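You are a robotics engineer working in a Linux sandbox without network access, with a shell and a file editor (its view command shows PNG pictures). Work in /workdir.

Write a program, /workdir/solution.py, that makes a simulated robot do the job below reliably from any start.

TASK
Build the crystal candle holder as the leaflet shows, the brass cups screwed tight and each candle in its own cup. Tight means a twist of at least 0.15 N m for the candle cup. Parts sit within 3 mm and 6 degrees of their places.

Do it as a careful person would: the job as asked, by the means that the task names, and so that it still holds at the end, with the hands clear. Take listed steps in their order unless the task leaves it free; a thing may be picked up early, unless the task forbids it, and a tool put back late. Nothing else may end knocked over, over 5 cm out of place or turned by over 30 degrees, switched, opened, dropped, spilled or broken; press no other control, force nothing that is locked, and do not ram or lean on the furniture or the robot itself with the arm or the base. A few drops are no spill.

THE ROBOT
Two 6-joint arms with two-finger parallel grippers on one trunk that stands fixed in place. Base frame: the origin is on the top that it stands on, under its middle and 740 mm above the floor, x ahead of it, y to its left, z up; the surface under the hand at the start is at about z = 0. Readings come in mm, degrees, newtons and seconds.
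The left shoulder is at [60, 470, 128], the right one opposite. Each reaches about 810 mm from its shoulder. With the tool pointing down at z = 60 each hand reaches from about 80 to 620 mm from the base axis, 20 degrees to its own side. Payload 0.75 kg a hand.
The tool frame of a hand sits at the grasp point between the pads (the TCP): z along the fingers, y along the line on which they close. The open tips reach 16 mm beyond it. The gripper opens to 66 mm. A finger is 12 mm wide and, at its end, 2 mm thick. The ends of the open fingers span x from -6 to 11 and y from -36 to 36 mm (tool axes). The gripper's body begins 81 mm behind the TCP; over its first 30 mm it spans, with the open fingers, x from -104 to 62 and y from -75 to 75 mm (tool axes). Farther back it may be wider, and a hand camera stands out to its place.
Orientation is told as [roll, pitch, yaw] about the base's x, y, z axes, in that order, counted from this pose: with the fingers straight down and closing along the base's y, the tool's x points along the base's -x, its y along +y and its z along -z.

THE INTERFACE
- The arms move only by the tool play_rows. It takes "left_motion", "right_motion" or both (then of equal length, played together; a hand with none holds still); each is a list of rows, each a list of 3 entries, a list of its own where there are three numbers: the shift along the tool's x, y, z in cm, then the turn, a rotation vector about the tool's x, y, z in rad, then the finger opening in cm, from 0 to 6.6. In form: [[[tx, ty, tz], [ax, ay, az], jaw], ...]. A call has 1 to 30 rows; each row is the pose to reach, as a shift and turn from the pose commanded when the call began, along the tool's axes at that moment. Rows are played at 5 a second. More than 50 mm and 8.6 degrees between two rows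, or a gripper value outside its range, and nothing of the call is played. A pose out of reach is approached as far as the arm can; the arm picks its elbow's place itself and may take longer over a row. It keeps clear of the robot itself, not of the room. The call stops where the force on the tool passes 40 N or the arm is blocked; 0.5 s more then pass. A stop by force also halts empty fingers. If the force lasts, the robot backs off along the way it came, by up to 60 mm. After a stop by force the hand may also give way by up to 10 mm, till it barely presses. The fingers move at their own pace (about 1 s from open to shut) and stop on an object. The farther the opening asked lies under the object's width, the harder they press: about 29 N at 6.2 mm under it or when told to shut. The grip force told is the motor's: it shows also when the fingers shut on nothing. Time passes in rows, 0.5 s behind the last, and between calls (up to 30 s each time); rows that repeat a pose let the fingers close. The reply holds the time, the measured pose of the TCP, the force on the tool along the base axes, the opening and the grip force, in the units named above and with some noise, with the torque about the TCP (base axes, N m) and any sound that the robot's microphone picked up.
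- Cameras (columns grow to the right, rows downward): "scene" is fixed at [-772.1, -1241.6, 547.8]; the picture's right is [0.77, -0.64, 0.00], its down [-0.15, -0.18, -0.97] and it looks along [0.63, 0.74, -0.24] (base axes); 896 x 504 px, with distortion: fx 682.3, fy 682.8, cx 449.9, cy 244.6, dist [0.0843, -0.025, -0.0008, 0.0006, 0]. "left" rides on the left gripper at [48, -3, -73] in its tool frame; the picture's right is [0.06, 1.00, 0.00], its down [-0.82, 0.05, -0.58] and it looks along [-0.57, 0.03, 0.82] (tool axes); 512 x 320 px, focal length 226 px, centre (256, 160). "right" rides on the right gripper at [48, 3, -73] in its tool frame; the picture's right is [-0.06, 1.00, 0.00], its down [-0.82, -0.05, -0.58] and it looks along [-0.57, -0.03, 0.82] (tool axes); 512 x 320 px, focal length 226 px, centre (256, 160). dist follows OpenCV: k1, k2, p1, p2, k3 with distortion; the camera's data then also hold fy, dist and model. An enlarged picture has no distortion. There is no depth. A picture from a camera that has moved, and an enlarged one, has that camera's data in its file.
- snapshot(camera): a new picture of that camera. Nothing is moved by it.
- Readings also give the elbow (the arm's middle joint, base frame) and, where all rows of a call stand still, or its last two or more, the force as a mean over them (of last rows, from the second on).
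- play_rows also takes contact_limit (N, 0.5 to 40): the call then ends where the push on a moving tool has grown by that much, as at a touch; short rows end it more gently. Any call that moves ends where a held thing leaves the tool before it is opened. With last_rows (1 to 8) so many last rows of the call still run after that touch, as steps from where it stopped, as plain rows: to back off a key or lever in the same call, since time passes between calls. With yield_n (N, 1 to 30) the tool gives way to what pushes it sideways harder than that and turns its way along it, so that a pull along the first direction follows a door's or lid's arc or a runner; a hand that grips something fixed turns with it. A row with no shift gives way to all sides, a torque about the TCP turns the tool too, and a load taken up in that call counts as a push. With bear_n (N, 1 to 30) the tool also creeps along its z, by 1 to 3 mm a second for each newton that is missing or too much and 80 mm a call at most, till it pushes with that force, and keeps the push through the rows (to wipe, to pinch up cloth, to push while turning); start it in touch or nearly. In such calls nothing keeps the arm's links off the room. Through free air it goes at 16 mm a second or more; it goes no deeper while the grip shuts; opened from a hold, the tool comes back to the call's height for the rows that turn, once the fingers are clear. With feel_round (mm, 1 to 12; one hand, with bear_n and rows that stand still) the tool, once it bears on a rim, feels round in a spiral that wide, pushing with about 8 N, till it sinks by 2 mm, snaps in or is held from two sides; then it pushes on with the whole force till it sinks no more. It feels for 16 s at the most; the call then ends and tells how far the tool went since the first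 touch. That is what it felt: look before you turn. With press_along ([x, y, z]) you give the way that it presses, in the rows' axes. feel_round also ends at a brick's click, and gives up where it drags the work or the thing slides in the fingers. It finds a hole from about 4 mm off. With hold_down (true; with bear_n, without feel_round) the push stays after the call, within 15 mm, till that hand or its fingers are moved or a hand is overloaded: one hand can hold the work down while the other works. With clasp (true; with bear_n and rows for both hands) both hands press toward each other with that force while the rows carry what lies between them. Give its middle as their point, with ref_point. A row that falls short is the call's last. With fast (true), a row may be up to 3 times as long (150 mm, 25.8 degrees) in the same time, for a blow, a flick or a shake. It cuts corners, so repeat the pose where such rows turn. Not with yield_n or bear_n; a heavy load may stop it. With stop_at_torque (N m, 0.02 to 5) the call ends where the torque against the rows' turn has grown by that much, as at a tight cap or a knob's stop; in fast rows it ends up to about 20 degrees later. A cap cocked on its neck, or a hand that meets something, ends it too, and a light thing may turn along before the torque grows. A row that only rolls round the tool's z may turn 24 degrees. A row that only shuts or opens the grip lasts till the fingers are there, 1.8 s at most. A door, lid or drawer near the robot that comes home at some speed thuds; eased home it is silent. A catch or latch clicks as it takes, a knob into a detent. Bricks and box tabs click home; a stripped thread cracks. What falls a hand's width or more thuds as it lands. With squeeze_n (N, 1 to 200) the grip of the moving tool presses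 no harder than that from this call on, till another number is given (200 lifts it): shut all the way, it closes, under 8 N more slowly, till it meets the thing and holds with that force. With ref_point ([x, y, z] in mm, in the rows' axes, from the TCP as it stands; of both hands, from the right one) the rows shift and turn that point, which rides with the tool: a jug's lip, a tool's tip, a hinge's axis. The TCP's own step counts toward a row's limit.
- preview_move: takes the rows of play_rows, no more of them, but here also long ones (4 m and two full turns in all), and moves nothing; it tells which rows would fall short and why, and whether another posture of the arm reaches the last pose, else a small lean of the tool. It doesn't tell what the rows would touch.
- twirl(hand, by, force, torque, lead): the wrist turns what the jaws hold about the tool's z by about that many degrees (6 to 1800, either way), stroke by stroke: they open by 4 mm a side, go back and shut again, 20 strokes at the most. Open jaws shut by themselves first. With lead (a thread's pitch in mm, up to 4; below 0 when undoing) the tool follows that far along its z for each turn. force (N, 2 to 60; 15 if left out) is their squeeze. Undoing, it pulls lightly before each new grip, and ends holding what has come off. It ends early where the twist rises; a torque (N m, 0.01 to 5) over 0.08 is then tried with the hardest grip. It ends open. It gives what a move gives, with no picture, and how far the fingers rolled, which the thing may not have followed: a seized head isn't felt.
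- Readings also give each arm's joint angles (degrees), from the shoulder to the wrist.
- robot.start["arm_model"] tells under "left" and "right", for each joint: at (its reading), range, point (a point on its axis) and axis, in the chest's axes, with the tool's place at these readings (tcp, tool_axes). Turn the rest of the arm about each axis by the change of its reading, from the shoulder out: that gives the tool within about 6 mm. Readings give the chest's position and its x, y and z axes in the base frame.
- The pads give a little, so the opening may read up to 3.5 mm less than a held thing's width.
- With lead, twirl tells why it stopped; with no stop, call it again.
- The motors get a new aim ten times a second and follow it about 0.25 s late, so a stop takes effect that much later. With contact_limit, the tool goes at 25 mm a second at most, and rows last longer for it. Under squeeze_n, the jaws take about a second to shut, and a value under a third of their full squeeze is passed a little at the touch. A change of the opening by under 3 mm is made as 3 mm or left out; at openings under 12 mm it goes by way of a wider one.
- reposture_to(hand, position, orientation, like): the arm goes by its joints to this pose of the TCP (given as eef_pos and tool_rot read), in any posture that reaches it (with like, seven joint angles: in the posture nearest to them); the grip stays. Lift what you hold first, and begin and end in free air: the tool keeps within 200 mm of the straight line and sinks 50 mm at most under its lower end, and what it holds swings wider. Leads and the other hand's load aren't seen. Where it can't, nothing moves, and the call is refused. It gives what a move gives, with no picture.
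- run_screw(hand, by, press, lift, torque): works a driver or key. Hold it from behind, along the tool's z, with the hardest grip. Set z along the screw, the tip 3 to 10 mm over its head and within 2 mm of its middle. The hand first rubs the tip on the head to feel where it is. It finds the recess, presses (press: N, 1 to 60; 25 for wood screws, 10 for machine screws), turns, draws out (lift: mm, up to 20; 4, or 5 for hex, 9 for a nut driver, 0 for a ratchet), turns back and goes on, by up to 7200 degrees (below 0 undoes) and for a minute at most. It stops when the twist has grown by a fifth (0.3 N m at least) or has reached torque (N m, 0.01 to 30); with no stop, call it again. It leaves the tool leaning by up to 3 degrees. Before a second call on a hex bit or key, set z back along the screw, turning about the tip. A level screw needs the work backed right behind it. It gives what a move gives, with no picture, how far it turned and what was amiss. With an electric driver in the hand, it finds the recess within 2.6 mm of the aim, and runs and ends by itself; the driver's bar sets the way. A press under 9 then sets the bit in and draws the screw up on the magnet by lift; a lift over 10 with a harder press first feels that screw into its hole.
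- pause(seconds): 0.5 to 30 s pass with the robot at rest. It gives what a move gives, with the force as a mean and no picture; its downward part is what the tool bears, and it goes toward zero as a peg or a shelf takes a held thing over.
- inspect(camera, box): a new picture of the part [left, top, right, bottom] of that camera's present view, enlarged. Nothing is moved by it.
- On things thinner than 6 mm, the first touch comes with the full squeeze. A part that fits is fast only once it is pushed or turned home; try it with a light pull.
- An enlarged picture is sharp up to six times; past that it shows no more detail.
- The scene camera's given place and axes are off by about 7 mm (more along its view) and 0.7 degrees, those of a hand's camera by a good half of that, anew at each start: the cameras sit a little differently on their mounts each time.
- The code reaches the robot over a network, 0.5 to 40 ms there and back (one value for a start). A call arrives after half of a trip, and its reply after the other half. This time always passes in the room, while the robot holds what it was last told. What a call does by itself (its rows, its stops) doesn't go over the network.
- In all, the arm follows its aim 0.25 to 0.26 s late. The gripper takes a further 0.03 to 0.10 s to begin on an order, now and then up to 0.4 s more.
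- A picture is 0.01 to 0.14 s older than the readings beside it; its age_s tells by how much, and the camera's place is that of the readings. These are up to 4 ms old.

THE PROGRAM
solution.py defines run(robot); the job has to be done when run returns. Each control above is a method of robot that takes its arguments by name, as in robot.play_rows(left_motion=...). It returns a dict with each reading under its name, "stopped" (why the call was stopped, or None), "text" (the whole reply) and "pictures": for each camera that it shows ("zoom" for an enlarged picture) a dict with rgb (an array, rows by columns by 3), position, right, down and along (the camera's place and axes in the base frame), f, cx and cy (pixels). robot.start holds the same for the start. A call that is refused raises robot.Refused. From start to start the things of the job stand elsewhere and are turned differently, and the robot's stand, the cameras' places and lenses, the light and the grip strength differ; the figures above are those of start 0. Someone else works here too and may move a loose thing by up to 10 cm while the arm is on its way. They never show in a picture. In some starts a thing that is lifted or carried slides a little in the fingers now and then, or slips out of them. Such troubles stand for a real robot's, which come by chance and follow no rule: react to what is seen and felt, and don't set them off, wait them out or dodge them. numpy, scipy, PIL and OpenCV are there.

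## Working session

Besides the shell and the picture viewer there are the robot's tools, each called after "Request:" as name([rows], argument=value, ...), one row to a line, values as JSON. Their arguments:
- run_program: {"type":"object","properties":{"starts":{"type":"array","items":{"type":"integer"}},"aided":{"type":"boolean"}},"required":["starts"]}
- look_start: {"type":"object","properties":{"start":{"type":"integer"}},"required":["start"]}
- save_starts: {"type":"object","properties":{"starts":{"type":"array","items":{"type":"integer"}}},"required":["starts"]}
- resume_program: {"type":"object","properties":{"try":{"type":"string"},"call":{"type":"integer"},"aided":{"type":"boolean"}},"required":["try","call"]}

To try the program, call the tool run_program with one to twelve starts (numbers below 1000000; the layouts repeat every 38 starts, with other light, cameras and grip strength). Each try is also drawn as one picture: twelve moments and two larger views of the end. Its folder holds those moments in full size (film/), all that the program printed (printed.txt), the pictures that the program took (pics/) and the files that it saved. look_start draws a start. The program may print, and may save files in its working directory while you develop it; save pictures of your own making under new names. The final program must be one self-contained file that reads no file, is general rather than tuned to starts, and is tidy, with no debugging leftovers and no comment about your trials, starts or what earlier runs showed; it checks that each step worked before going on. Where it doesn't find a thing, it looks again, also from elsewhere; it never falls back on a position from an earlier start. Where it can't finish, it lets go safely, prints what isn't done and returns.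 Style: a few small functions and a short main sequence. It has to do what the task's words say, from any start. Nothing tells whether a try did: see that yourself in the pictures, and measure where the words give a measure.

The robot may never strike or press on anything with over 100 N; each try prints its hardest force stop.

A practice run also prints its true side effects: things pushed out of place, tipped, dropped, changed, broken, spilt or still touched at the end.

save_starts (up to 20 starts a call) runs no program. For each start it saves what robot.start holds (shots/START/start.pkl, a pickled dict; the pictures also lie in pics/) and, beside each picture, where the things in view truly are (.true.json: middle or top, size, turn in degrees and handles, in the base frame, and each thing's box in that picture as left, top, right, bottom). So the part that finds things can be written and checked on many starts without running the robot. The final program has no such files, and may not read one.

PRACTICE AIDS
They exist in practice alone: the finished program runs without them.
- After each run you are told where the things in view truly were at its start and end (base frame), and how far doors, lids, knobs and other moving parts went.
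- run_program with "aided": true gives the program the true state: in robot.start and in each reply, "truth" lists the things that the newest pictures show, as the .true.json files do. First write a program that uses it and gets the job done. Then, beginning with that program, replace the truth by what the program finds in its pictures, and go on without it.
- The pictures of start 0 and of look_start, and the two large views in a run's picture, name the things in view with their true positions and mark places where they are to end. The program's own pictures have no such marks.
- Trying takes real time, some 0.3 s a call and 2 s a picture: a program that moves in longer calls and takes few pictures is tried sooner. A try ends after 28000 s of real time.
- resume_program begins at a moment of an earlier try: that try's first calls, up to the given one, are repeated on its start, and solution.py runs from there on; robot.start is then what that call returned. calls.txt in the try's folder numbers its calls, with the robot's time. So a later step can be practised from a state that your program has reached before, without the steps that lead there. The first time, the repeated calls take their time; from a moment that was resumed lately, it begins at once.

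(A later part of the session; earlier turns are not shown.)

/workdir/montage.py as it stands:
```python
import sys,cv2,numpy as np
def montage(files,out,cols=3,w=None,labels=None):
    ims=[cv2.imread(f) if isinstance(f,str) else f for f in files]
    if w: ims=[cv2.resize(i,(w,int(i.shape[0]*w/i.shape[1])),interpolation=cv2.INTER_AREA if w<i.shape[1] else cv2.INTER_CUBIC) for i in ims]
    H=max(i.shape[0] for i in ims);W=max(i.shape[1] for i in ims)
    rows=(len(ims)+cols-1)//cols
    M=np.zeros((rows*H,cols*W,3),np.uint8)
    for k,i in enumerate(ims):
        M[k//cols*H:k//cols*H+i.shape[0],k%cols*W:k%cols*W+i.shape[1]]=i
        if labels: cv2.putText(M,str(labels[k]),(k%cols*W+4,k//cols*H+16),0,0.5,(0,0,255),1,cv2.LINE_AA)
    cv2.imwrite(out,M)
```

View /workdir/v/m.png

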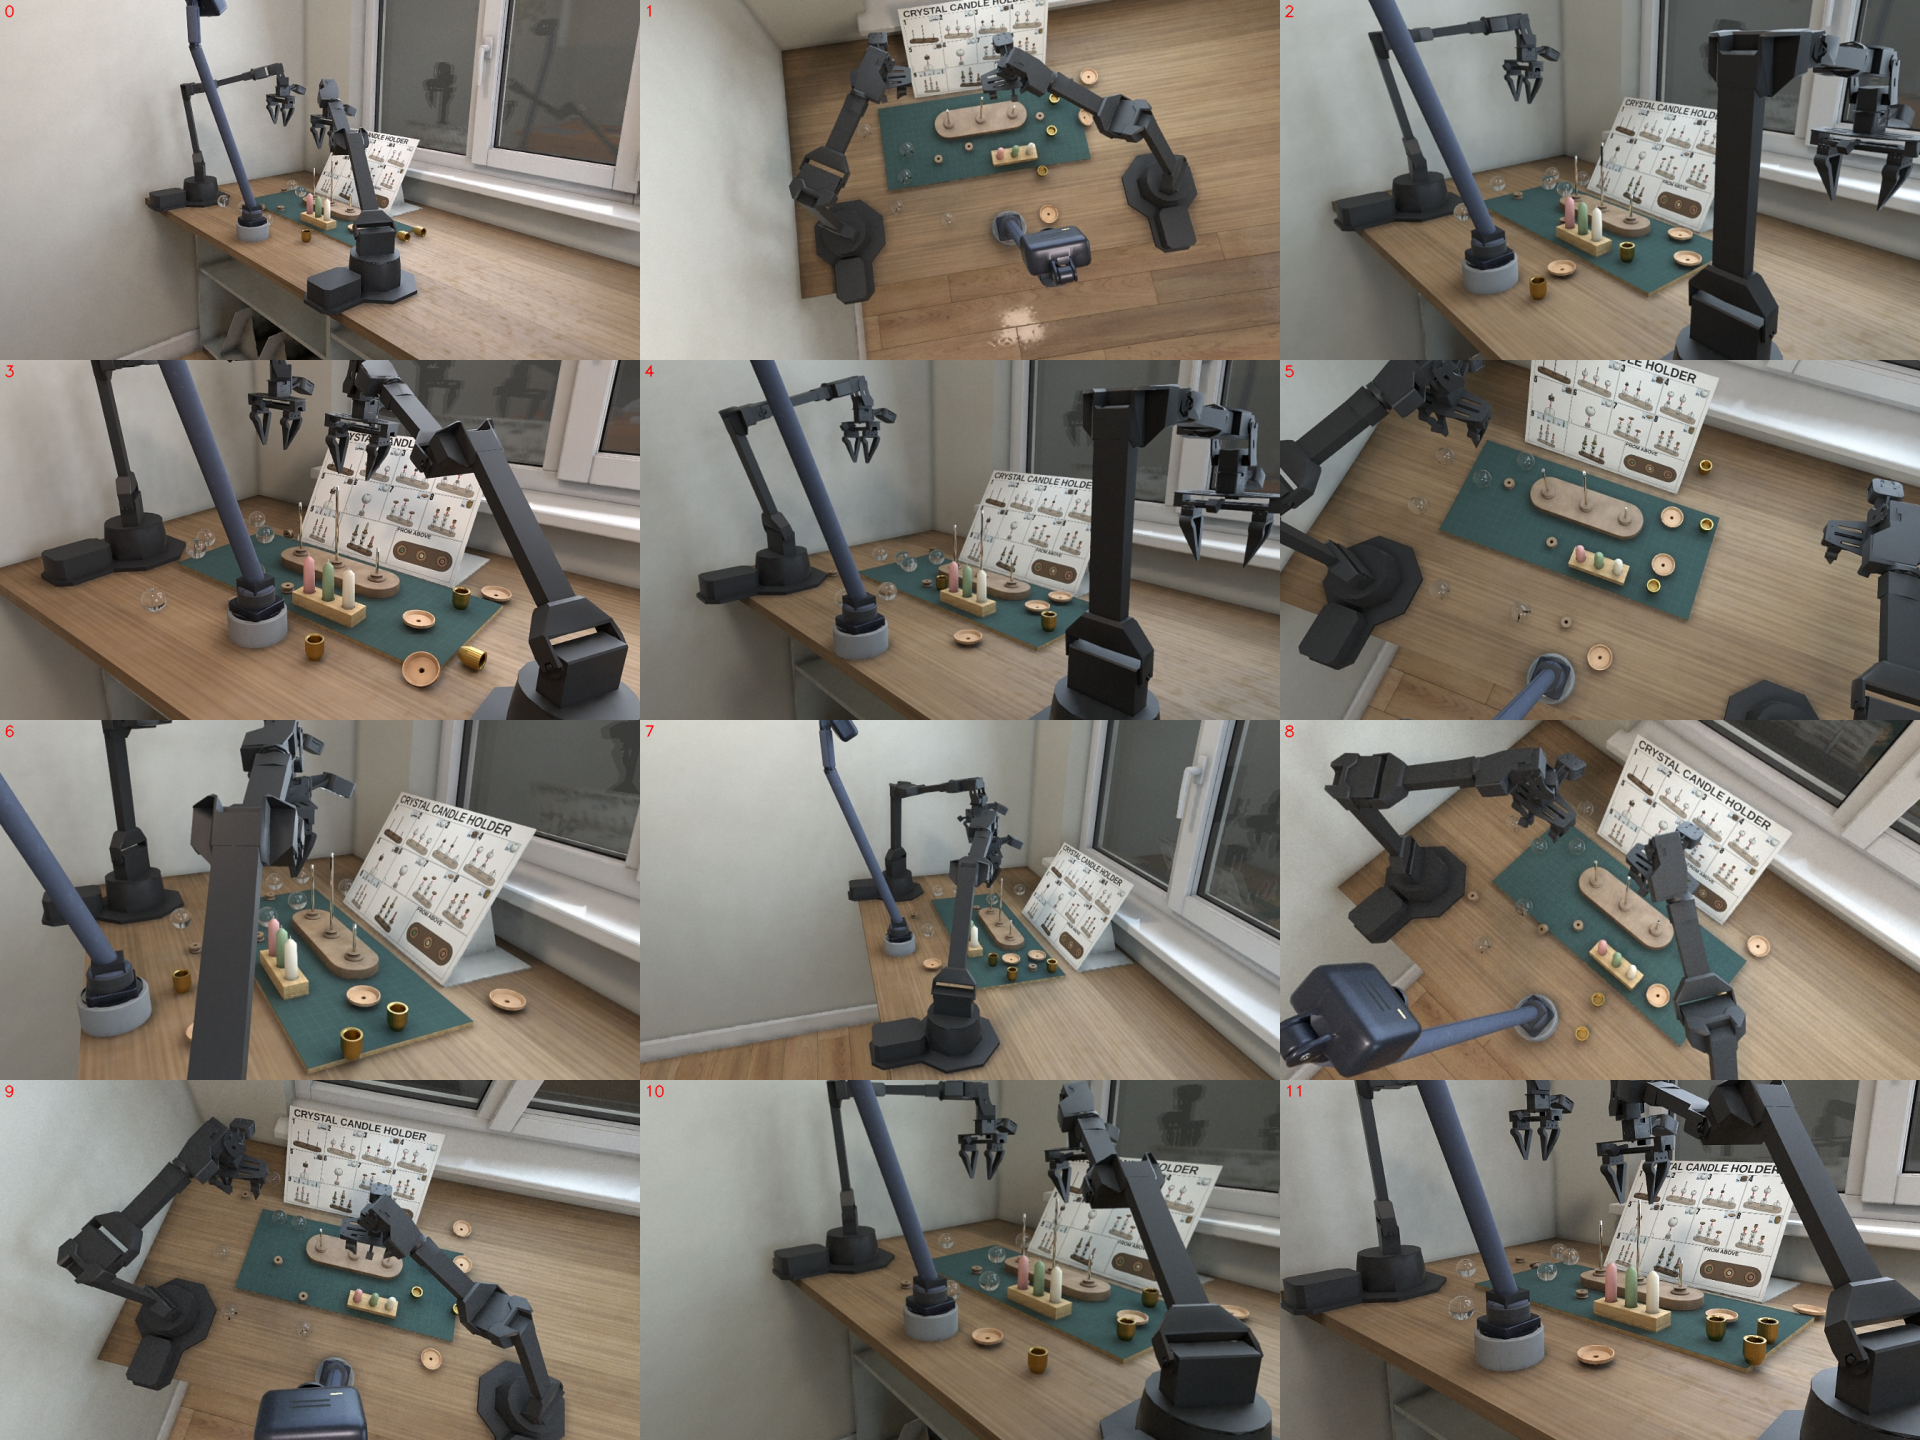

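```bash
cd /workdir; cat > solution.py <<'E'
def run(robot):
    r=robot.inspect(camera="scene",box=[470,90,760,370])
    print(r["text"])
    print({k:(v if k!='rgb' else v.shape) for k,v in r["pictures"]["zoom"].items()})
    r=robot.inspect(camera="scene",box=[500,120,650,220])
    r=robot.inspect(camera="scene",box=[600,140,750,240])
    r=robot.inspect(camera="scene",box=[480,180,630,280])
    r=robot.inspect(camera="scene",box=[560,210,710,310])
    r=robot.inspect(camera="scene",box=[480,230,630,330])
    r=robot.inspect(camera="scene",box=[550,270,700,370])
    r=robot.inspect(camera="scene",box=[360,180,600,400])
    r=robot.inspect(camera="scene",box=[450,360,600,480])
    print(robot.start.get("truth"))
    print([a for a in dir(robot) if not a.startswith('_')])
E
python3 - <<'E'
import json,collections
for i in range(38):
    T={}
    for c in ('scene','left','right'):
        for t in json.load(open(f'shots/{i}/pics/000_{c}.true.json'))['things']:
            T[(t['name'],tuple(t['centre']))]=t
    d=collections.defaultdict(list)
    for (n,c),t in sorted(T.items()):
        d[n].append('(%d,%d,%d%s)'%(*c,' T%d'%t['tilt'] if t['tilt'] else ''))
    print(i,' | '.join(n.split()[0][:5]+n.split()[-1][:3]+' '+''.join(v) for n,v in d.items()))
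E
```

```text
0 candlcup (104,-140,17)(343,-320,15 T90) | creamcan (220,-102,59) | crystbal (87,342,19)(91,61,19)(109,229,19)(378,244,28)(433,376,19) | dripdis (256,-278,16)(273,-185,16)(359,-174,16) | greencan (220,-57,59) | pinkcan (220,-12,59) | spoolspa (167,204,12 T33)(207,141,16)(363,337,16)
1 candlcup (274,-182,26) | creamcan (220,-102,59) | crystbal (55,173,19)(116,318,19)(206,282,28)(290,266,28)(374,390,19)(512,297,19) | dripdis (26,-127,7)(306,-297,13 T33)(441,-340,7) | greencan (220,-57,59) | pinkcan (220,-12,59) | spoolspa (247,174,16)(271,75,16)(333,-160,16)
2 candlcup (235,-127,26) | creamcan (220,-52,59) | crystbal (104,321,19)(287,470,19)(388,274,28)(390,355,28)(467,441,19)(508,341,19) | dripdis (116,-66,7)(317,-215,16)(400,-130,16) | greencan (220,-7,59) | pinkcan (220,38,59) | spoolspa (84,97,7)(257,106,16)(276,341,16)
3 candlcup (5,-123,17) | creamcan (120,-102,59) | crystbal (-65,207,19)(121,138,28)(125,332,28)(197,392,19)(290,280,28)(377,401,19) | dripdis (67,-275,12 T32)(182,-206,16)(377,-264,7) | greencan (120,-57,59) | pinkcan (120,-12,59) | spoolspa (37,102,7)(129,52,16)(360,267,12 T90)
4 candlcup (301,-208,26) | creamcan (270,-52,59) | crystbal (86,206,19)(183,177,19)(339,297,28)(360,355,28)(361,472,19)(440,297,28) | dripdis (159,-124,7)(365,-130,16)(450,-130,16) | greencan (270,-7,59) | pinkcan (270,38,59) | spoolspa (176,426,7)(291,161,16)(534,426,7)
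5 candlcup (608,-167,17) | creamcan (270,-52,59) | crystbal (90,314,19)(108,122,19)(262,461,19)(379,344,28)(408,463,19)(463,264,28) | dripdis (79,-81,7)(327,-147,16)(450,-130,16) | greencan (270,-7,59) | pinkcan (270,38,59) | spoolspa (124,17,7)(287,120,16)(395,280,16)
6 candlcup (104,36,17) | creamcan (270,-52,59) | crystbal (140,309,19)(312,220,28)(405,460,19)(406,286,28)(489,479,19)(564,343,19) | dripdis (117,-108,7)(365,-130,16)(580,-215,7) | greencan (270,-7,59) | pinkcan (270,38,59) | spoolspa (147,174,7)(271,155,16)(363,366,16)
7 candlcup (255,-184,26) | creamcan (220,-102,59) | crystbal (107,71,19)(216,400,19)(298,408,19)(397,245,28)(540,325,19)(580,244,19) | dripdis (79,-133,7)(315,-180,16)(400,-180,16) | greencan (220,-57,59) | pinkcan (220,-12,59) | spoolspa (87,220,7)(319,201,16)(361,-238,16)
8 candlcup (127,-81,17) | creamcan (220,-102,59) | crystbal (38,226,19)(176,216,28)(328,313,28)(336,418,19)(395,235,28)(503,303,19) | dripdis (230,-180,16)(368,-178,16)(494,-288,7) | greencan (220,-57,59) | pinkcan (220,-12,59) | spoolspa (113,345,7)(168,144,13 T38)(234,82,16)
9 candlcup (260,-286,26) | creamcan (220,-102,59) | crystbal (100,326,19)(103,110,19)(266,411,19)(416,212,28)(420,276,28)(553,336,19) | dripdis (115,-239,7)(403,-286,16)(525,-275,7) | greencan (220,-57,59) | pinkcan (220,-12,59) | spoolspa (195,138,16)(284,240,16)(480,409,7)
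10 candlcup (52,-223,17)(237,-248,26)(396,-189,26) | creamcan (220,-102,59) | crystbal (114,100,19)(203,75,28)(333,429,19)(344,215,28)(515,296,19) | dripdis (51,-103,7)(302,-216,16)(492,-299,7) | greencan (220,-57,59) | pinkcan (220,-12,59) | spoolspa (73,216,7)(247,176,16)
11 candlcup (200,-288,26)(239,-209,26) | creamcan (220,-102,59) | crystbal (48,196,19)(221,437,19)(301,243,28)(438,304,28)(490,399,19) | dripdis (70,-108,7)(315,-180,16)(466,-273,8 T6) | greencan (220,-57,59) | pinkcan (220,-12,59) | spoolspa (255,93,16)(357,347,13 T37)(389,443,7)
12 candlcup (186,-323,15 T90) | creamcan (120,-102,59) | crystbal (-19,266,19)(3,115,19)(80,291,28)(124,201,28)(290,230,28)(303,368,19) | dripdis (-30,-163,7)(123,107,16)(235,-190,16) | greencan (120,-57,59) | pinkcan (120,-12,59) | spoolspa (185,406,7)(192,261,16)(449,329,7)
13 candlcup (442,-270,26) | creamcan (220,-102,59) | crystbal (224,110,28)(274,319,28)(300,245,28)(302,436,19)(449,411,19)(511,307,19) | dripdis (72,-215,7)(163,-205,11 T25)(280,-296,13 T34) | greencan (220,-57,59) | pinkcan (220,-12,59) | spoolspa (100,218,7)(115,140,7)(385,290,16)
14 candlcup (112,-2,17)(402,-269,15 T90) | creamcan (270,-52,59) | crystbal (244,452,19)(250,141,28)(381,310,28)(411,496,19)(446,289,28)(585,320,19) | dripdis (238,-177,16)(373,-171,16)(450,-130,16) | greencan (270,-7,59) | pinkcan (270,38,59) | spoolspa (240,199,16)(551,426,7)
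15 candlcup (65,-61,17)(230,-255,26) | creamcan (220,-102,59) | crystbal (196,253,28)(232,73,28)(262,410,19)(347,297,28)(358,415,19)(544,356,19) | dripdis (230,-180,16)(299,-230,16)(399,-255,16) | greencan (220,-57,59) | pinkcan (220,-12,59) | spoolspa (163,150,11 T25)(274,130,16)
16 candlcup (370,-257,26) | creamcan (220,-102,59) | crystbal (101,218,19)(151,333,19)(211,189,28)(220,423,19)(244,310,28)(343,394,19) | dripdis (271,-263,16)(400,-180,16)(486,-312,7) | greencan (220,-57,59) | pinkcan (220,-12,59) | spoolspa (297,-162,16)(297,299,16)(368,228,16)
17 candlcup (118,-278,17)(284,-270,26) | creamcan (220,-102,59) | crystbal (118,131,19)(201,420,19)(228,211,28)(296,406,19)(326,294,28)(402,231,28) | dripdis (19,-96,7)(315,-180,16)(399,-201,16) | greencan (220,-57,59) | pinkcan (220,-12,59) | spoolspa (146,-142,7)(367,387,7)
18 candlcup (149,-85,17) | creamcan (270,-52,59) | crystbal (115,112,19)(287,188,28)(309,494,19)(348,366,28)(419,345,28)(430,468,19) | dripdis (175,-234,7)(396,-226,16)(401,-137,16) | greencan (270,-7,59) | pinkcan (270,38,59) | spoolspa (144,298,7)(247,-116,16)(322,433,7)
19 candlcup (174,-16,26) | creamcan (120,-102,59) | crystbal (-27,278,19)(2,192,19 T180)(198,409,19)(228,286,28)(380,403,19)(396,335,19) | dripdis (-36,-94,7)(130,-180,16)(291,-287,16) | greencan (120,-57,59) | pinkcan (120,-12,59) | spoolspa (127,60,16)(166,112,16)(241,205,16)
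20 candlcup (53,-91,17) | creamcan (220,-52,59) | crystbal (74,307,19)(238,222,28)(252,479,19)(382,337,28)(395,485,19)(466,424,19) | dripdis (214,-228,16)(315,-130,16)(400,-130,16) | greencan (220,-7,59) | pinkcan (220,38,59) | spoolspa (149,304,7)(242,147,16)(331,439,7)
21 candlcup (307,-255,26) | creamcan (220,-102,59) | crystbal (97,288,19 T180)(105,158,19)(269,222,28)(333,398,19)(371,262,28)(408,395,19) | dripdis (220,-249,16)(315,-180,16)(395,-238,16) | greencan (220,-57,59) | pinkcan (220,-12,59) | spoolspa (231,332,16)(256,57,16)(441,278,16)
22 candlcup (238,-205,26)(335,-149,26) | creamcan (270,-52,59) | crystbal (109,260,19)(129,77,19)(153,243,19 T180)(303,225,28)(368,408,21 T13)(463,278,28) | dripdis (302,-231,16)(450,-130,16)(572,-208,7) | greencan (270,-7,59) | pinkcan (270,38,59) | spoolspa (212,343,7)(281,106,16)
23 candlcup (117,-182,17)(271,-69,26) | creamcan (220,-102,59) | crystbal (203,320,28)(210,77,28)(310,230,28)(356,392,19)(381,262,28)(544,302,19) | dripdis (230,-180,16)(351,-211,16)(530,-268,7) | greencan (220,-57,59) | pinkcan (220,-12,59) | spoolspa (169,-196,13 T40)(222,385,7)
24 candlcup (74,-84,17)(389,-231,26) | creamcan (220,-52,59) | crystbal (107,135,19)(204,101,28)(237,332,28)(244,173,28)(261,442,19)(421,347,28) | dripdis (174,-239,14 T36)(406,-133,16)(555,-241,7) | greencan (220,-7,59) | pinkcan (220,38,59) | spoolspa (279,265,16)(489,407,7)
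25 candlcup (116,-52,17) | creamcan (220,-102,59) | crystbal (44,158,19)(67,319,19)(124,194,19)(269,260,28)(407,218,28)(543,343,19) | dripdis (179,-267,16)(390,-173,16)(475,-261,7) | greencan (220,-57,59) | pinkcan (220,-12,59) | spoolspa (191,379,7)(303,332,16)(382,318,16)
26 candlcup (97,-199,17) | creamcan (220,-102,59) | crystbal (115,114,19)(146,358,19)(243,174,28)(289,284,28)(326,390,19)(537,370,19) | dripdis (78,-280,7)(342,-185,16)(489,-217,7) | greencan (220,-57,59) | pinkcan (220,-12,59) | spoolspa (131,275,7)(236,-201,16)(303,205,16)
27 candlcup (147,-237,17) | creamcan (220,-102,59) | crystbal (52,141,19)(196,397,22 T119)(329,417,19)(393,236,28)(399,331,28)(566,301,19) | dripdis (230,-197,16)(315,-180,16)(343,-264,16) | greencan (220,-57,59) | pinkcan (220,-12,59) | spoolspa (131,-182,7)(262,150,16)(318,217,16)
28 candlcup (127,-206,17)(445,-151,26) | creamcan (270,-52,59) | crystbal (176,299,19)(239,452,19)(283,253,28)(448,434,19)(462,310,28)(635,326,19) | dripdis (120,-92,7)(343,-232,16)(547,-226,7) | greencan (270,-7,59) | pinkcan (270,38,59) | spoolspa (283,138,16)(362,344,16)
29 candlcup (413,-168,26) | creamcan (220,-102,59) | crystbal (65,300,19)(97,172,19)(139,288,19)(208,375,19)(368,400,19)(406,314,28) | dripdis (54,-117,7)(315,-180,16)(465,-344,7) | greencan (220,-57,59) | pinkcan (220,-12,59) | spoolspa (262,106,16)(292,219,16)(422,69,16)
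30 candlcup (260,-191,26)(459,-262,17) | creamcan (170,-102,59) | crystbal (127,226,28)(131,304,28)(210,126,28)(224,435,19)(268,215,28)(376,309,28) | dripdis (89,-241,7)(188,-250,16)(350,-180,16) | greencan (170,-57,59) | pinkcan (170,-12,59) | spoolspa (109,-142,7)(318,300,16)
31 candlcup (147,-209,26) | creamcan (170,-52,59) | crystbal (-24,323,19)(72,213,19)(207,320,28)(234,456,19)(456,330,19)(502,409,19) | dripdis (186,-122,16)(345,-113,16)(467,-241,7) | greencan (170,-7,59) | pinkcan (170,38,59) | spoolspa (117,311,12 T32)(210,187,16)(224,123,16)
32 candlcup (115,-62,17) | creamcan (220,-102,59) | crystbal (74,169,19)(83,98,19)(219,122,28)(272,415,19)(307,332,28)(462,377,19) | dripdis (179,-274,16)(262,-262,16)(387,-213,16) | greencan (220,-57,59) | pinkcan (220,-12,59) | spoolspa (222,216,16)(228,303,16)(325,-190,16)
33 candlcup (250,-195,26)(434,-199,26) | creamcan (270,-52,59) | crystbal (71,269,19)(103,144,19)(350,270,28)(404,442,19)(549,432,19) | dripdis (318,-206,16)(365,-130,16)(450,-130,16) | greencan (270,-7,59) | pinkcan (270,38,59) | spoolspa (119,-9,7)(285,444,7)(304,146,16)
34 candlcup (119,19,17)(365,-166,26) | creamcan (270,-52,59) | crystbal (285,422,19)(315,103,28)(395,486,19)(452,292,28)(555,339,19) | dripdis (123,-174,7)(280,-130,16)(437,-137,16) | greencan (270,-7,59) | pinkcan (270,38,59) | spoolspa (126,323,7)(162,152,7)(321,187,16)
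35 candlcup (296,-113,26) | creamcan (270,-52,59) | crystbal (115,86,19)(126,272,19)(341,362,28)(435,454,19)(446,315,28)(522,465,19) | dripdis (152,-109,7)(156,-240,7)(366,-207,16) | greencan (270,-7,59) | pinkcan (270,38,59) | spoolspa (139,352,7)(273,264,16)(504,355,12 T30)
36 candlcup (314,-201,26) | creamcan (270,-52,59) | crystbal (159,153,19)(219,449,19)(280,280,28)(348,426,19)(391,278,28)(473,366,28) | dripdis (236,-195,16)(365,-130,16)(450,-130,16) | greencan (270,-7,59) | pinkcan (270,38,59) | spoolspa (149,260,7)(274,333,16)(477,56,16)
37 candlcup (132,-273,17) | creamcan (220,-102,59) | crystbal (77,202,19)(177,126,28)(245,190,28)(271,423,19)(352,289,28)(558,333,19) | dripdis (124,-108,7)(214,-243,16)(476,-246,7) | greencan (220,-57,59) | pinkcan (220,-12,59) | spoolspa (273,7,16)(378,394,7)(530,270,7)
```

Request:
run_program(starts=[6], aided=true)

```text
start 6: the program ran to its end; ended at 0 s after 9 calls; force stops 0; side effects: none; picture: runs/004_start6/film.png
truly, at the start (base frame, mm): crystal ball middle [564.0, 343.0, 19.0], turned -177.0 degrees; spool spacer middle [363.0, 366.0, 16.0], turned -9.0 degrees; crystal ball middle [312.0, 220.0, 28.0], turned -95.0 degrees; drip dish middle [117.0, -108.0, 7.0], turned -42.0 degrees; green candle middle [270.0, -7.0, 59.0], turned -90.0 degrees; crystal ball middle [489.0, 479.0, 19.0], turned -66.0 degrees; spool spacer middle [147.0, 174.0, 7.0], turned -48.0 degrees; crystal ball middle [140.0, 309.0, 19.0], turned 34.0 degrees; spool spacer middle [271.0, 155.0, 16.0], turned 119.0 degrees; crystal ball middle [405.0, 460.0, 19.0], turned -13.0 degrees; drip dish middle [365.0, -130.0, 16.0], turned -90.0 degrees; cream candle middle [270.0, -52.0, 59.0], turned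 -90.0 degrees; crystal ball middle [406.0, 286.0, 28.0], turned -177.0 degrees; drip dish middle [580.0, -215.0, 7.0], turned -101.0 degrees; pink candle middle [270.0, 38.0, 59.0], turned -90.0 degrees; candle cup middle [104.0, 36.0, 17.0], turned -18.0 degrees
truly, at the end (base frame, mm): crystal ball middle [564.0, 343.0, 19.0], turned -177.0 degrees; spool spacer middle [363.0, 366.0, 16.0], turned -9.0 degrees; crystal ball middle [312.0, 220.0, 28.0], turned -95.0 degrees; drip dish middle [117.0, -108.0, 7.0], turned -42.0 degrees; green candle middle [270.0, -7.0, 59.0], turned -90.0 degrees; crystal ball middle [489.0, 479.0, 19.0], turned -66.0 degrees; spool spacer middle [147.0, 174.0, 7.0], turned -48.0 degrees; crystal ball middle [140.0, 309.0, 19.0], turned 34.0 degrees; spool spacer middle [271.0, 155.0, 16.0], turned 119.0 degrees; crystal ball middle [405.0, 460.0, 19.0], turned -13.0 degrees; drip dish middle [365.0, -130.0, 16.0], turned -90.0 degrees; cream candle middle [270.0, -52.0, 59.0], turned -90.0 degrees; crystal ball middle [406.0, 286.0, 28.0], turned -177.0 degrees; drip dish middle [580.0, -215.0, 7.0], turned -101.0 degrees; pink candle middle [270.0, 38.0, 59.0], turned -90.0 degrees; candle cup middle [104.0, 36.0, 17.0], turned -18.0 degrees
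cx and cy of its own
{'position': array([  32. , -741.2,  452.5]), 'right': array([ 0.921 , -0.3895,  0.    ]), 'down': array([-0.1418, -0.3352, -0.9314]), 'along': array([ 0.3628,  0.8578, -0.364 ]), 'f': 1237.8, 'cx': 153.1, 'cy': 278.8, 'age_s': 0.057, 'rgb': (506, 896, 3)}
[{'name': 'crystal ball', 'centre': [564.0, 343.0, 19.0], 'size': [45.0, 45.0, 38.0], 'yaw': -177.0, 'tilt': 0, 'foot_top_z': [0.0, 38.0]}, {'name': 'spool spacer', 'centre': [363.0, 366.0, 16.0], 'size': [26.0, 26.0, 14.0], 'yaw': -9.0, 'tilt': 0, 'foot_top_z': [9.0, 23.0]}, {'name': 'crystal ball', 'centre': [312.0, 220.0, 28.0], 'size': [45.0, 45.0, 38.0], 'yaw': -95.0, 'tilt': 0, 'foot_top_z': [9.0, 47.0]}, {'name': 'drip dish', 'centre': [117.0, -108.0, 7.0], 'size': [54.0, 54.0, 14.0], 'yaw': -42.0, 'tilt': 0, 'foot_top_z': [0.0, 14.0]}, {'name': 'green candle', 'centre': [270.0, -7.0, 59.0], 'size': [21.0, 21.0, 90.0], 'yaw': -90.0, 'tilt': 0, 'foot_top_z': [14.0, 104.0]}, {'name': 'crystal ball', 'centre': [489.0, 479.0, 19.0], 'size': [45.0, 45.0, 38.0], 'yaw': -66.0, 'tilt': 0, 'foot_top_z': [0.0, 38.0]}, {'name': 'spool spacer', 'centre': [147.0, 174.0, 7.0], 'size': [26.0, 26.0, 14.0], 'yaw': -48.0, 'tilt': 0, 'foot_top_z': [0.0, 14.0]}, {'name': 'crystal ball', 'centre': [140.0, 309.0, 19.0], 'size': [45.0, 45.0, 38.0], 'yaw': 34.0, 'tilt': 0, 'foot_top_z': [0.0, 38.0]}, {'name': 'spool spacer', 'centre': [271.0, 155.0, 16.0], 'size': [26.0, 26.0, 14.0], 'yaw': 119.0, 'tilt': 0, 'foot_top_z': [9.0, 23.0]}, {'name': 'crystal ball', 'centre': [405.0, 460.0, 19.0], 'size': [45.0, 45.0, 38.0], 'yaw': -13.0, 'tilt': 0, 'foot_top_z': [0.0, 38.0]}, {'name': 'drip dish', 'centre': [365.0, -130.0, 16.0], 'size': [54.0, 54.0, 14.0], 'yaw': -90.0, 'tilt': 0, 'foot_top_z': [9.0, 23.0]}, {'name': 'cream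 candle', 'centre': [270.0, -52.0, 59.0], 'size': [21.0, 21.0, 90.0], 'yaw': -90.0, 'tilt': 0, 'foot_top_z': [14.0, 104.0]}, {'name': 'crystal ball', 'centre': [406.0, 286.0, 28.0], 'size': [45.0, 45.0, 38.0], 'yaw': -177.0, 'tilt': 0, 'foot_top_z': [9.0, 47.0]}, {'name': 'drip dish', 'centre': [580.0, -215.0, 7.0], 'size': [54.0, 54.0, 14.0], 'yaw': -101.0, 'tilt': 0, 'foot_top_z': [0.0, 14.0]}, {'name': 'pink candle', 'centre': [270.0, 38.0, 59.0], 'size': [21.0, 21.0, 90.0], 'yaw': -90.0, 'tilt': 0, 'foot_top_z': [14.0, 104.0]}, {'name': 'candle cup', 'centre': [104.0, 36.0, 17.0], 'size': [30.0, 30.0, 34.0], 'yaw': -18.0, 'tilt': 0, 'foot_top_z': [0.0, 34.0]}]
['Refused', 'start']
```

```bash
cd /workdir; ls runs/004_start6 runs/004_start6/pics; cat runs/004_start6/printed.txt | head -30; cat runs/004_start6/calls.txt
```

```text
runs/004_start6:
calls.txt
film
film.png
pics
printed.txt
solution.py

runs/004_start6/pics:
000_left.json
000_left.png
000_right.json
000_right.png
000_scene.json
000_scene.png
001_zoom.json
001_zoom.png
002_zoom.json
002_zoom.png
003_zoom.json
003_zoom.png
004_zoom.json
004_zoom.png
005_zoom.json
005_zoom.png
006_zoom.json
006_zoom.png
007_zoom.json
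007_zoom.png
008_zoom.json
008_zoom.png
009_zoom.json
009_zoom.png
1.81 times; it has an f, cx and cy of its own
{'position': array([  32. , -741.2,  452.5]), 'right': array([ 0.921 , -0.3895,  0.    ]), 'down': array([-0.1418, -0.3352, -0.9314]), 'along': array([ 0.3628,  0.8578, -0.364 ]), 'f': 1237.8, 'cx': 153.1, 'cy': 278.8, 'age_s': 0.057, 'rgb': (506, 896, 3)}
[{'name': 'crystal ball', 'centre': [564.0, 343.0, 19.0], 'size': [45.0, 45.0, 38.0], 'yaw': -177.0, 'tilt': 0, 'foot_top_z': [0.0, 38.0]}, {'name': 'spool spacer', 'centre': [363.0, 366.0, 16.0], 'size': [26.0, 26.0, 14.0], 'yaw': -9.0, 'tilt': 0, 'foot_top_z': [9.0, 23.0]}, {'name': 'crystal ball', 'centre': [312.0, 220.0, 28.0], 'size': [45.0, 45.0, 38.0], 'yaw': -95.0, 'tilt': 0, 'foot_top_z': [9.0, 47.0]}, {'name': 'drip dish', 'centre': [117.0, -108.0, 7.0], 'size': [54.0, 54.0, 14.0], 'yaw': -42.0, 'tilt': 0, 'foot_top_z': [0.0, 14.0]}, {'name': 'green candle', 'centre': [270.0, -7.0, 59.0], 'size': [21.0, 21.0, 90.0], 'yaw': -90.0, 'tilt': 0, 'foot_top_z': [14.0, 104.0]}, {'name': 'crystal ball', 'centre': [489.0, 479.0, 19.0], 'size': [45.0, 45.0, 38.0], 'yaw': -66.0, 'tilt': 0, 'foot_top_z': [0.0, 38.0]}, {'name': 'spool spacer', 'centre': [147.0, 174.0, 7.0], 'size': [26.0, 26.0, 14.0], 'yaw': -48.0, 'tilt': 0, 'foot_top_z': [0.0, 14.0]}, {'name': 'crystal ball', 'centre': [140.0, 309.0, 19.0], 'size': [45.0, 45.0, 38.0], 'yaw': 34.0, 'tilt': 0, 'foot_top_z': [0.0, 38.0]}, {'name': 'spool spacer', 'centre': [271.0, 155.0, 16.0], 'size': [26.0, 26.0, 14.0], 'yaw': 119.0, 'tilt': 0, 'foot_top_z': [9.0, 23.0]}, {'name': 'crystal ball', 'centre': [405.0, 460.0, 19.0], 'size': [45.0, 45.0, 38.0], 'yaw': -13.0, 'tilt': 0, 'foot_top_z': [0.0, 38.0]}, {'name': 'drip dish', 'centre': [365.0, -130.0, 16.0],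 'size': [54.0, 54.0, 14.0], 'yaw': -90.0, 'tilt': 0, 'foot_top_z': [9.0, 23.0]}, {'name': 'cream candle', 'centre': [270.0, -52.0, 59.0], 'size': [21.0, 21.0, 90.0], 'yaw': -90.0, 'tilt': 0, 'foot_top_z': [14.0, 104.0]}, {'name': 'crystal ball', 'centre': [406.0, 286.0, 28.0], 'size': [45.0, 45.0, 38.0], 'yaw': -177.0, 'tilt': 0, 'foot_top_z': [9.0, 47.0]}, {'name': 'drip dish', 'centre': [580.0, -215.0, 7.0], 'size': [54.0, 54.0, 14.0], 'yaw': -101.0, 'tilt': 0, 'foot_top_z': [0.0, 14.0]}, {'name': 'pink candle', 'centre': [270.0, 38.0, 59.0], 'size': [21.0, 21.0, 90.0], 'yaw': -90.0, 'tilt': 0, 'foot_top_z': [14.0, 104.0]}, {'name': 'candle cup', 'centre': [104.0, 36.0, 17.0], 'size': [30.0, 30.0, 34.0], 'yaw': -18.0, 'tilt': 0, 'foot_top_z': [0.0, 34.0]}]
['Refused', 'start']
1 0.1 s inspect
2 0.1 s inspect
3 0.1 s inspect
4 0.2 s inspect
5 0.2 s inspect
6 0.2 s inspect
7 0.3 s inspect
8 0.3 s inspect
9 0.3 s inspect
```

View /workdir/runs/004_start6/film.png

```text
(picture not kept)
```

View /workdir/runs/004_start6/pics/001_zoom.png

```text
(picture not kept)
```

```bash
cd /workdir; python3 -c "
from montage import *
montage([f'runs/004_start6/pics/00{i}_zoom.png' for i in range(2,10)],'v/m.png',2)
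"
```

```text
(no output)
```

View /workdir/v/m.png

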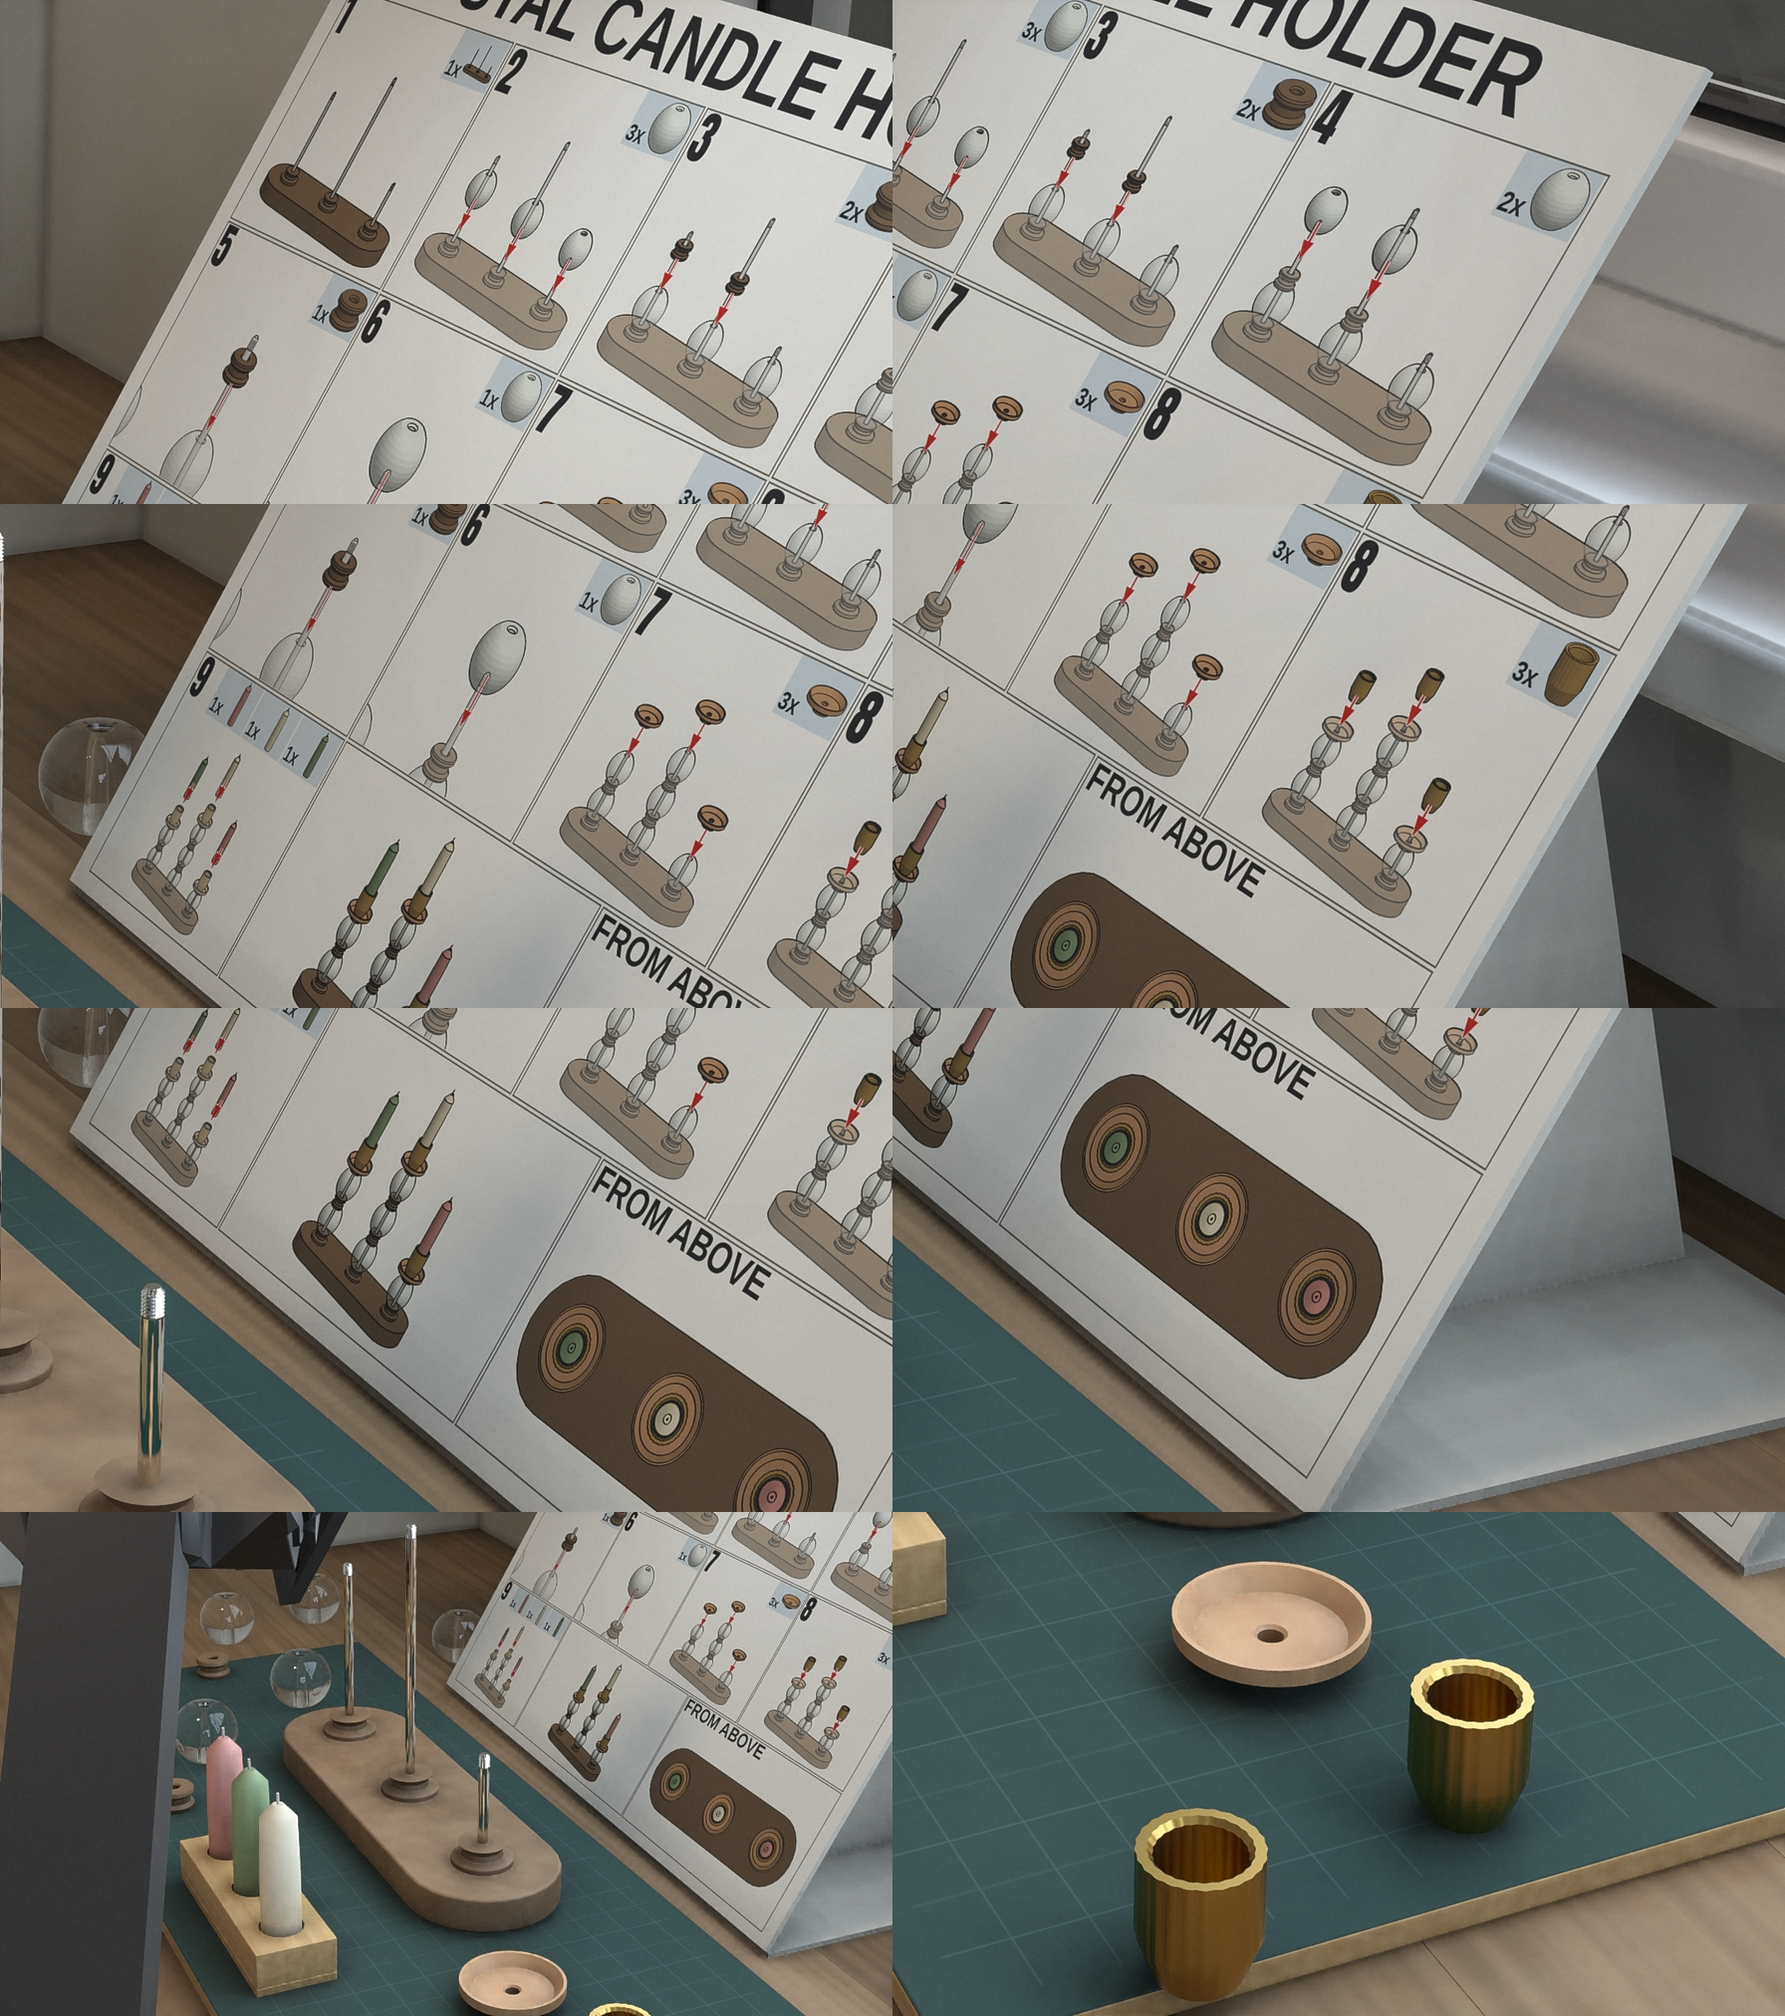

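```bash
cd /workdir; python3 -c "
from montage import *
montage([f'shots/{i}/pics/000_scene.png' for i in range(12,24)],'v/m.png',3,640,list(range(12,24)))
montage([f'shots/{i}/pics/000_scene.png' for i in range(24,38)],'v/m2.png',3,640,list(range(24,38)))
"
cat > solution.py <<'E'
import time, numpy as np
def run(robot):
    def call(name,**k):
        t=time.time(); c=time.process_time()
        r=getattr(robot,name)(**k)
        print('==',name,round(time.time()-t,2),round(time.process_time()-c,2),list(r.get('pictures',{})) , list(r.keys()))
        print(r['text'])
        return r
    rows=[[[0,0,-1.0*i],[0,0,0],6.6] for i in range(1,5)]
    call('preview_move',left_motion=rows)
    call('preview_move',left_motion=[[[-80,0,0],[0,0,0],6.6]])
    r=call('play_rows',left_motion=rows)
    t=time.time(); 
    for c in r.get('pictures',{}): print(c,r['pictures'][c]['rgb'].shape,time.time()-t)
    call('play_rows',left_motion=rows[:1],right_motion=rows[:1])
    call('pause',seconds=0.5)
    call('reposture_to',hand='right',position=[300,-250,300],orientation=[0,0,0])
    call('snapshot',camera='right')
    call('snapshot',camera='scene')
    call('inspect',camera='right',box=[0,0,512,320])
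    call('inspect',camera='right',box=[128,0,384,160])
    call('inspect',camera='right',box=[200,60,260,120])
    call('inspect',camera='right',box=[200,0,260,320])
    call('reposture_to',hand='right',position=[300,-250,300],orientation=[10,-30,60])
    call('play_rows',right_motion=[[[0,0,0],[0,0,0],3.0]])
    call('play_rows',right_motion=[[[0,0,0],[0,0,0],0.0]])
    call('play_rows',right_motion=[[[0,0,0],[0,0,0],6.6]],squeeze_n=5)
E
```

```text
(no output)
```

Request:
run_program(starts=[5])

```text
start 5: the program ran to its end; ended at 10 s after 16 calls; force stops 0; side effects: none; picture: runs/005_start5/film.png
truly, at the start (base frame, mm): crystal ball middle [463.0, 264.0, 28.0], turned 111.0 degrees; spool spacer middle [124.0, 17.0, 7.0], turned -34.0 degrees; crystal ball middle [108.0, 122.0, 19.0], turned -103.0 degrees; drip dish middle [79.0, -81.0, 7.0], turned -133.0 degrees; green candle middle [270.0, -7.0, 59.0], turned -90.0 degrees; crystal ball middle [90.0, 314.0, 19.0], turned -172.0 degrees; spool spacer middle [287.0, 120.0, 16.0], turned 78.0 degrees; crystal ball middle [262.0, 461.0, 19.0], turned -160.0 degrees; spool spacer middle [395.0, 280.0, 16.0], turned 145.0 degrees; crystal ball middle [379.0, 344.0, 28.0], turned -36.0 degrees; drip dish middle [327.0, -147.0, 16.0], turned -173.0 degrees; cream candle middle [270.0, -52.0, 59.0], turned -90.0 degrees; crystal ball middle [408.0, 463.0, 19.0], turned 26.0 degrees; drip dish middle [450.0, -130.0, 16.0], turned -90.0 degrees; pink candle middle [270.0, 38.0, 59.0], turned -90.0 degrees; candle cup middle [608.0, -167.0, 17.0], turned -43.0 degrees
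truly, at the end (base frame, mm): crystal ball middle [463.0, 264.0, 28.0], turned 111.0 degrees; spool spacer middle [124.0, 17.0, 7.0], turned -34.0 degrees; crystal ball middle [108.0, 122.0, 19.0], turned -103.0 degrees; drip dish middle [79.0, -81.0, 7.0], turned -133.0 degrees; green candle middle [270.0, -7.0, 59.0], turned -90.0 degrees; crystal ball middle [90.0, 314.0, 19.0], turned -172.0 degrees; spool spacer middle [287.0, 120.0, 16.0], turned 78.0 degrees; crystal ball middle [262.0, 461.0, 19.0], turned -160.0 degrees; spool spacer middle [395.0, 280.0, 16.0], turned 145.0 degrees; crystal ball middle [379.0, 344.0, 28.0], turned -36.0 degrees; drip dish middle [327.0, -147.0, 16.0], turned -173.0 degrees; cream candle middle [270.0, -52.0, 59.0], turned -90.0 degrees; crystal ball middle [408.0, 463.0, 19.0], turned 26.0 degrees; drip dish middle [450.0, -130.0, 16.0], turned -90.0 degrees; pink candle middle [270.0, 38.0, 59.0], turned -90.0 degrees; candle cup middle [608.0, -167.0, 17.0], turned -43.0 degrees
eft_finger_force', 'left_joint angles', 'left_elbow', 'right_eef_pos', 'right_tool_rot', 'right_contact_force', 'right_mean force', 'right_wrist_torque', 'right_grip_width', 'right_finger_force', 'right_joint angles', 'right_elbow', "right joints allow a turn about the tool's z of", 'chest position', 'chest axes', 'pictures']
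time_s: 8.6
left_eef_pos: [359.3, 316.3, 315.0]
left_tool_rot: [0.3, 1.0, -0.2]
left_contact_force: [-2.7, 0.6, -1.9]
left_mean force: [-2.55, 1.06, -2.28]
left_wrist_torque: [-0.04, -0.04, 0.02]
left_grip_width: 66.1
left_finger_force: 0.1
left_joint angles: [27.0, -1.4, 0.0, 74.8, 0.2, 107.5, 26.9]
left_elbow: [107.1, 446.0, 429.1]
right_eef_pos: [300.7, -248.9, 293.4]
right_tool_rot: [10.8, -28.9, 59.7]
right_contact_force: [0.7, 1.1, 0.3]
right_mean force: [1.14, 1.38, 1.1]
right_wrist_torque: [0.0, -0.07, -0.08]
right_grip_width: 0.0
right_finger_force: 15.5
right_joint angles: [28.1, -19.2, 0.0, 102.6, 24.6, 78.2, -35.6]
right_elbow: [22.0, -489.9, 430.9]
right joints allow a turn about the tool's z of: [210.0, -140.0]
chest position: [-0.1, 0.2, 128.2]
chest axes: [[1.0, 0.0, 0.0], [0.0, 1.0, 0.0], [0.0, 0.0, 1.0]]
== play_rows 0.45 0.0 [] ['stopped', 'text', 'time_s', 'left_eef_pos', 'left_tool_rot', 'left_contact_force', 'left_mean force', 'left_wrist_torque', 'left_grip_width', 'left_finger_force', 'left_joint angles', 'left_elbow', 'right_eef_pos', 'right_tool_rot', 'right_contact_force', 'right_mean force', 'right_wrist_torque', 'right_grip_width', 'right_finger_force', 'right_joint angles', 'right_elbow', "right joints allow a turn about the tool's z of", 'chest position', 'chest axes', 'pictures']
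time_s: 10.1
left_eef_pos: [359.4, 316.2, 315.1]
left_tool_rot: [0.2, 0.9, -0.2]
left_contact_force: [-1.8, 1.6, -1.5]
left_mean force: [-2.27, 1.13, -1.97]
left_wrist_torque: [-0.06, -0.04, -0.02]
left_grip_width: 66.1
left_finger_force: 0.1
left_joint angles: [27.0, -1.4, 0.0, 74.8, 0.2, 107.5, 26.9]
left_elbow: [107.1, 446.0, 429.1]
right_eef_pos: [300.3, -249.3, 293.5]
right_tool_rot: [10.8, -28.8, 59.8]
right_contact_force: [0.6, 0.9, 0.9]
right_mean force: [1.48, 1.21, 0.65]
right_wrist_torque: [-0.02, -0.03, -0.03]
right_grip_width: 65.5
right_finger_force: 0.1
right_joint angles: [28.1, -19.3, 0.0, 102.7, 24.6, 78.3, -35.6]
right_elbow: [22.0, -489.9, 430.9]
right joints allow a turn about the tool's z of: [210.0, -140.0]
chest position: [-0.1, 0.2, 128.2]
chest axes: [[1.0, 0.0, 0.0], [0.0, 1.0, 0.0], [0.0, 0.0, 1.0]]
```

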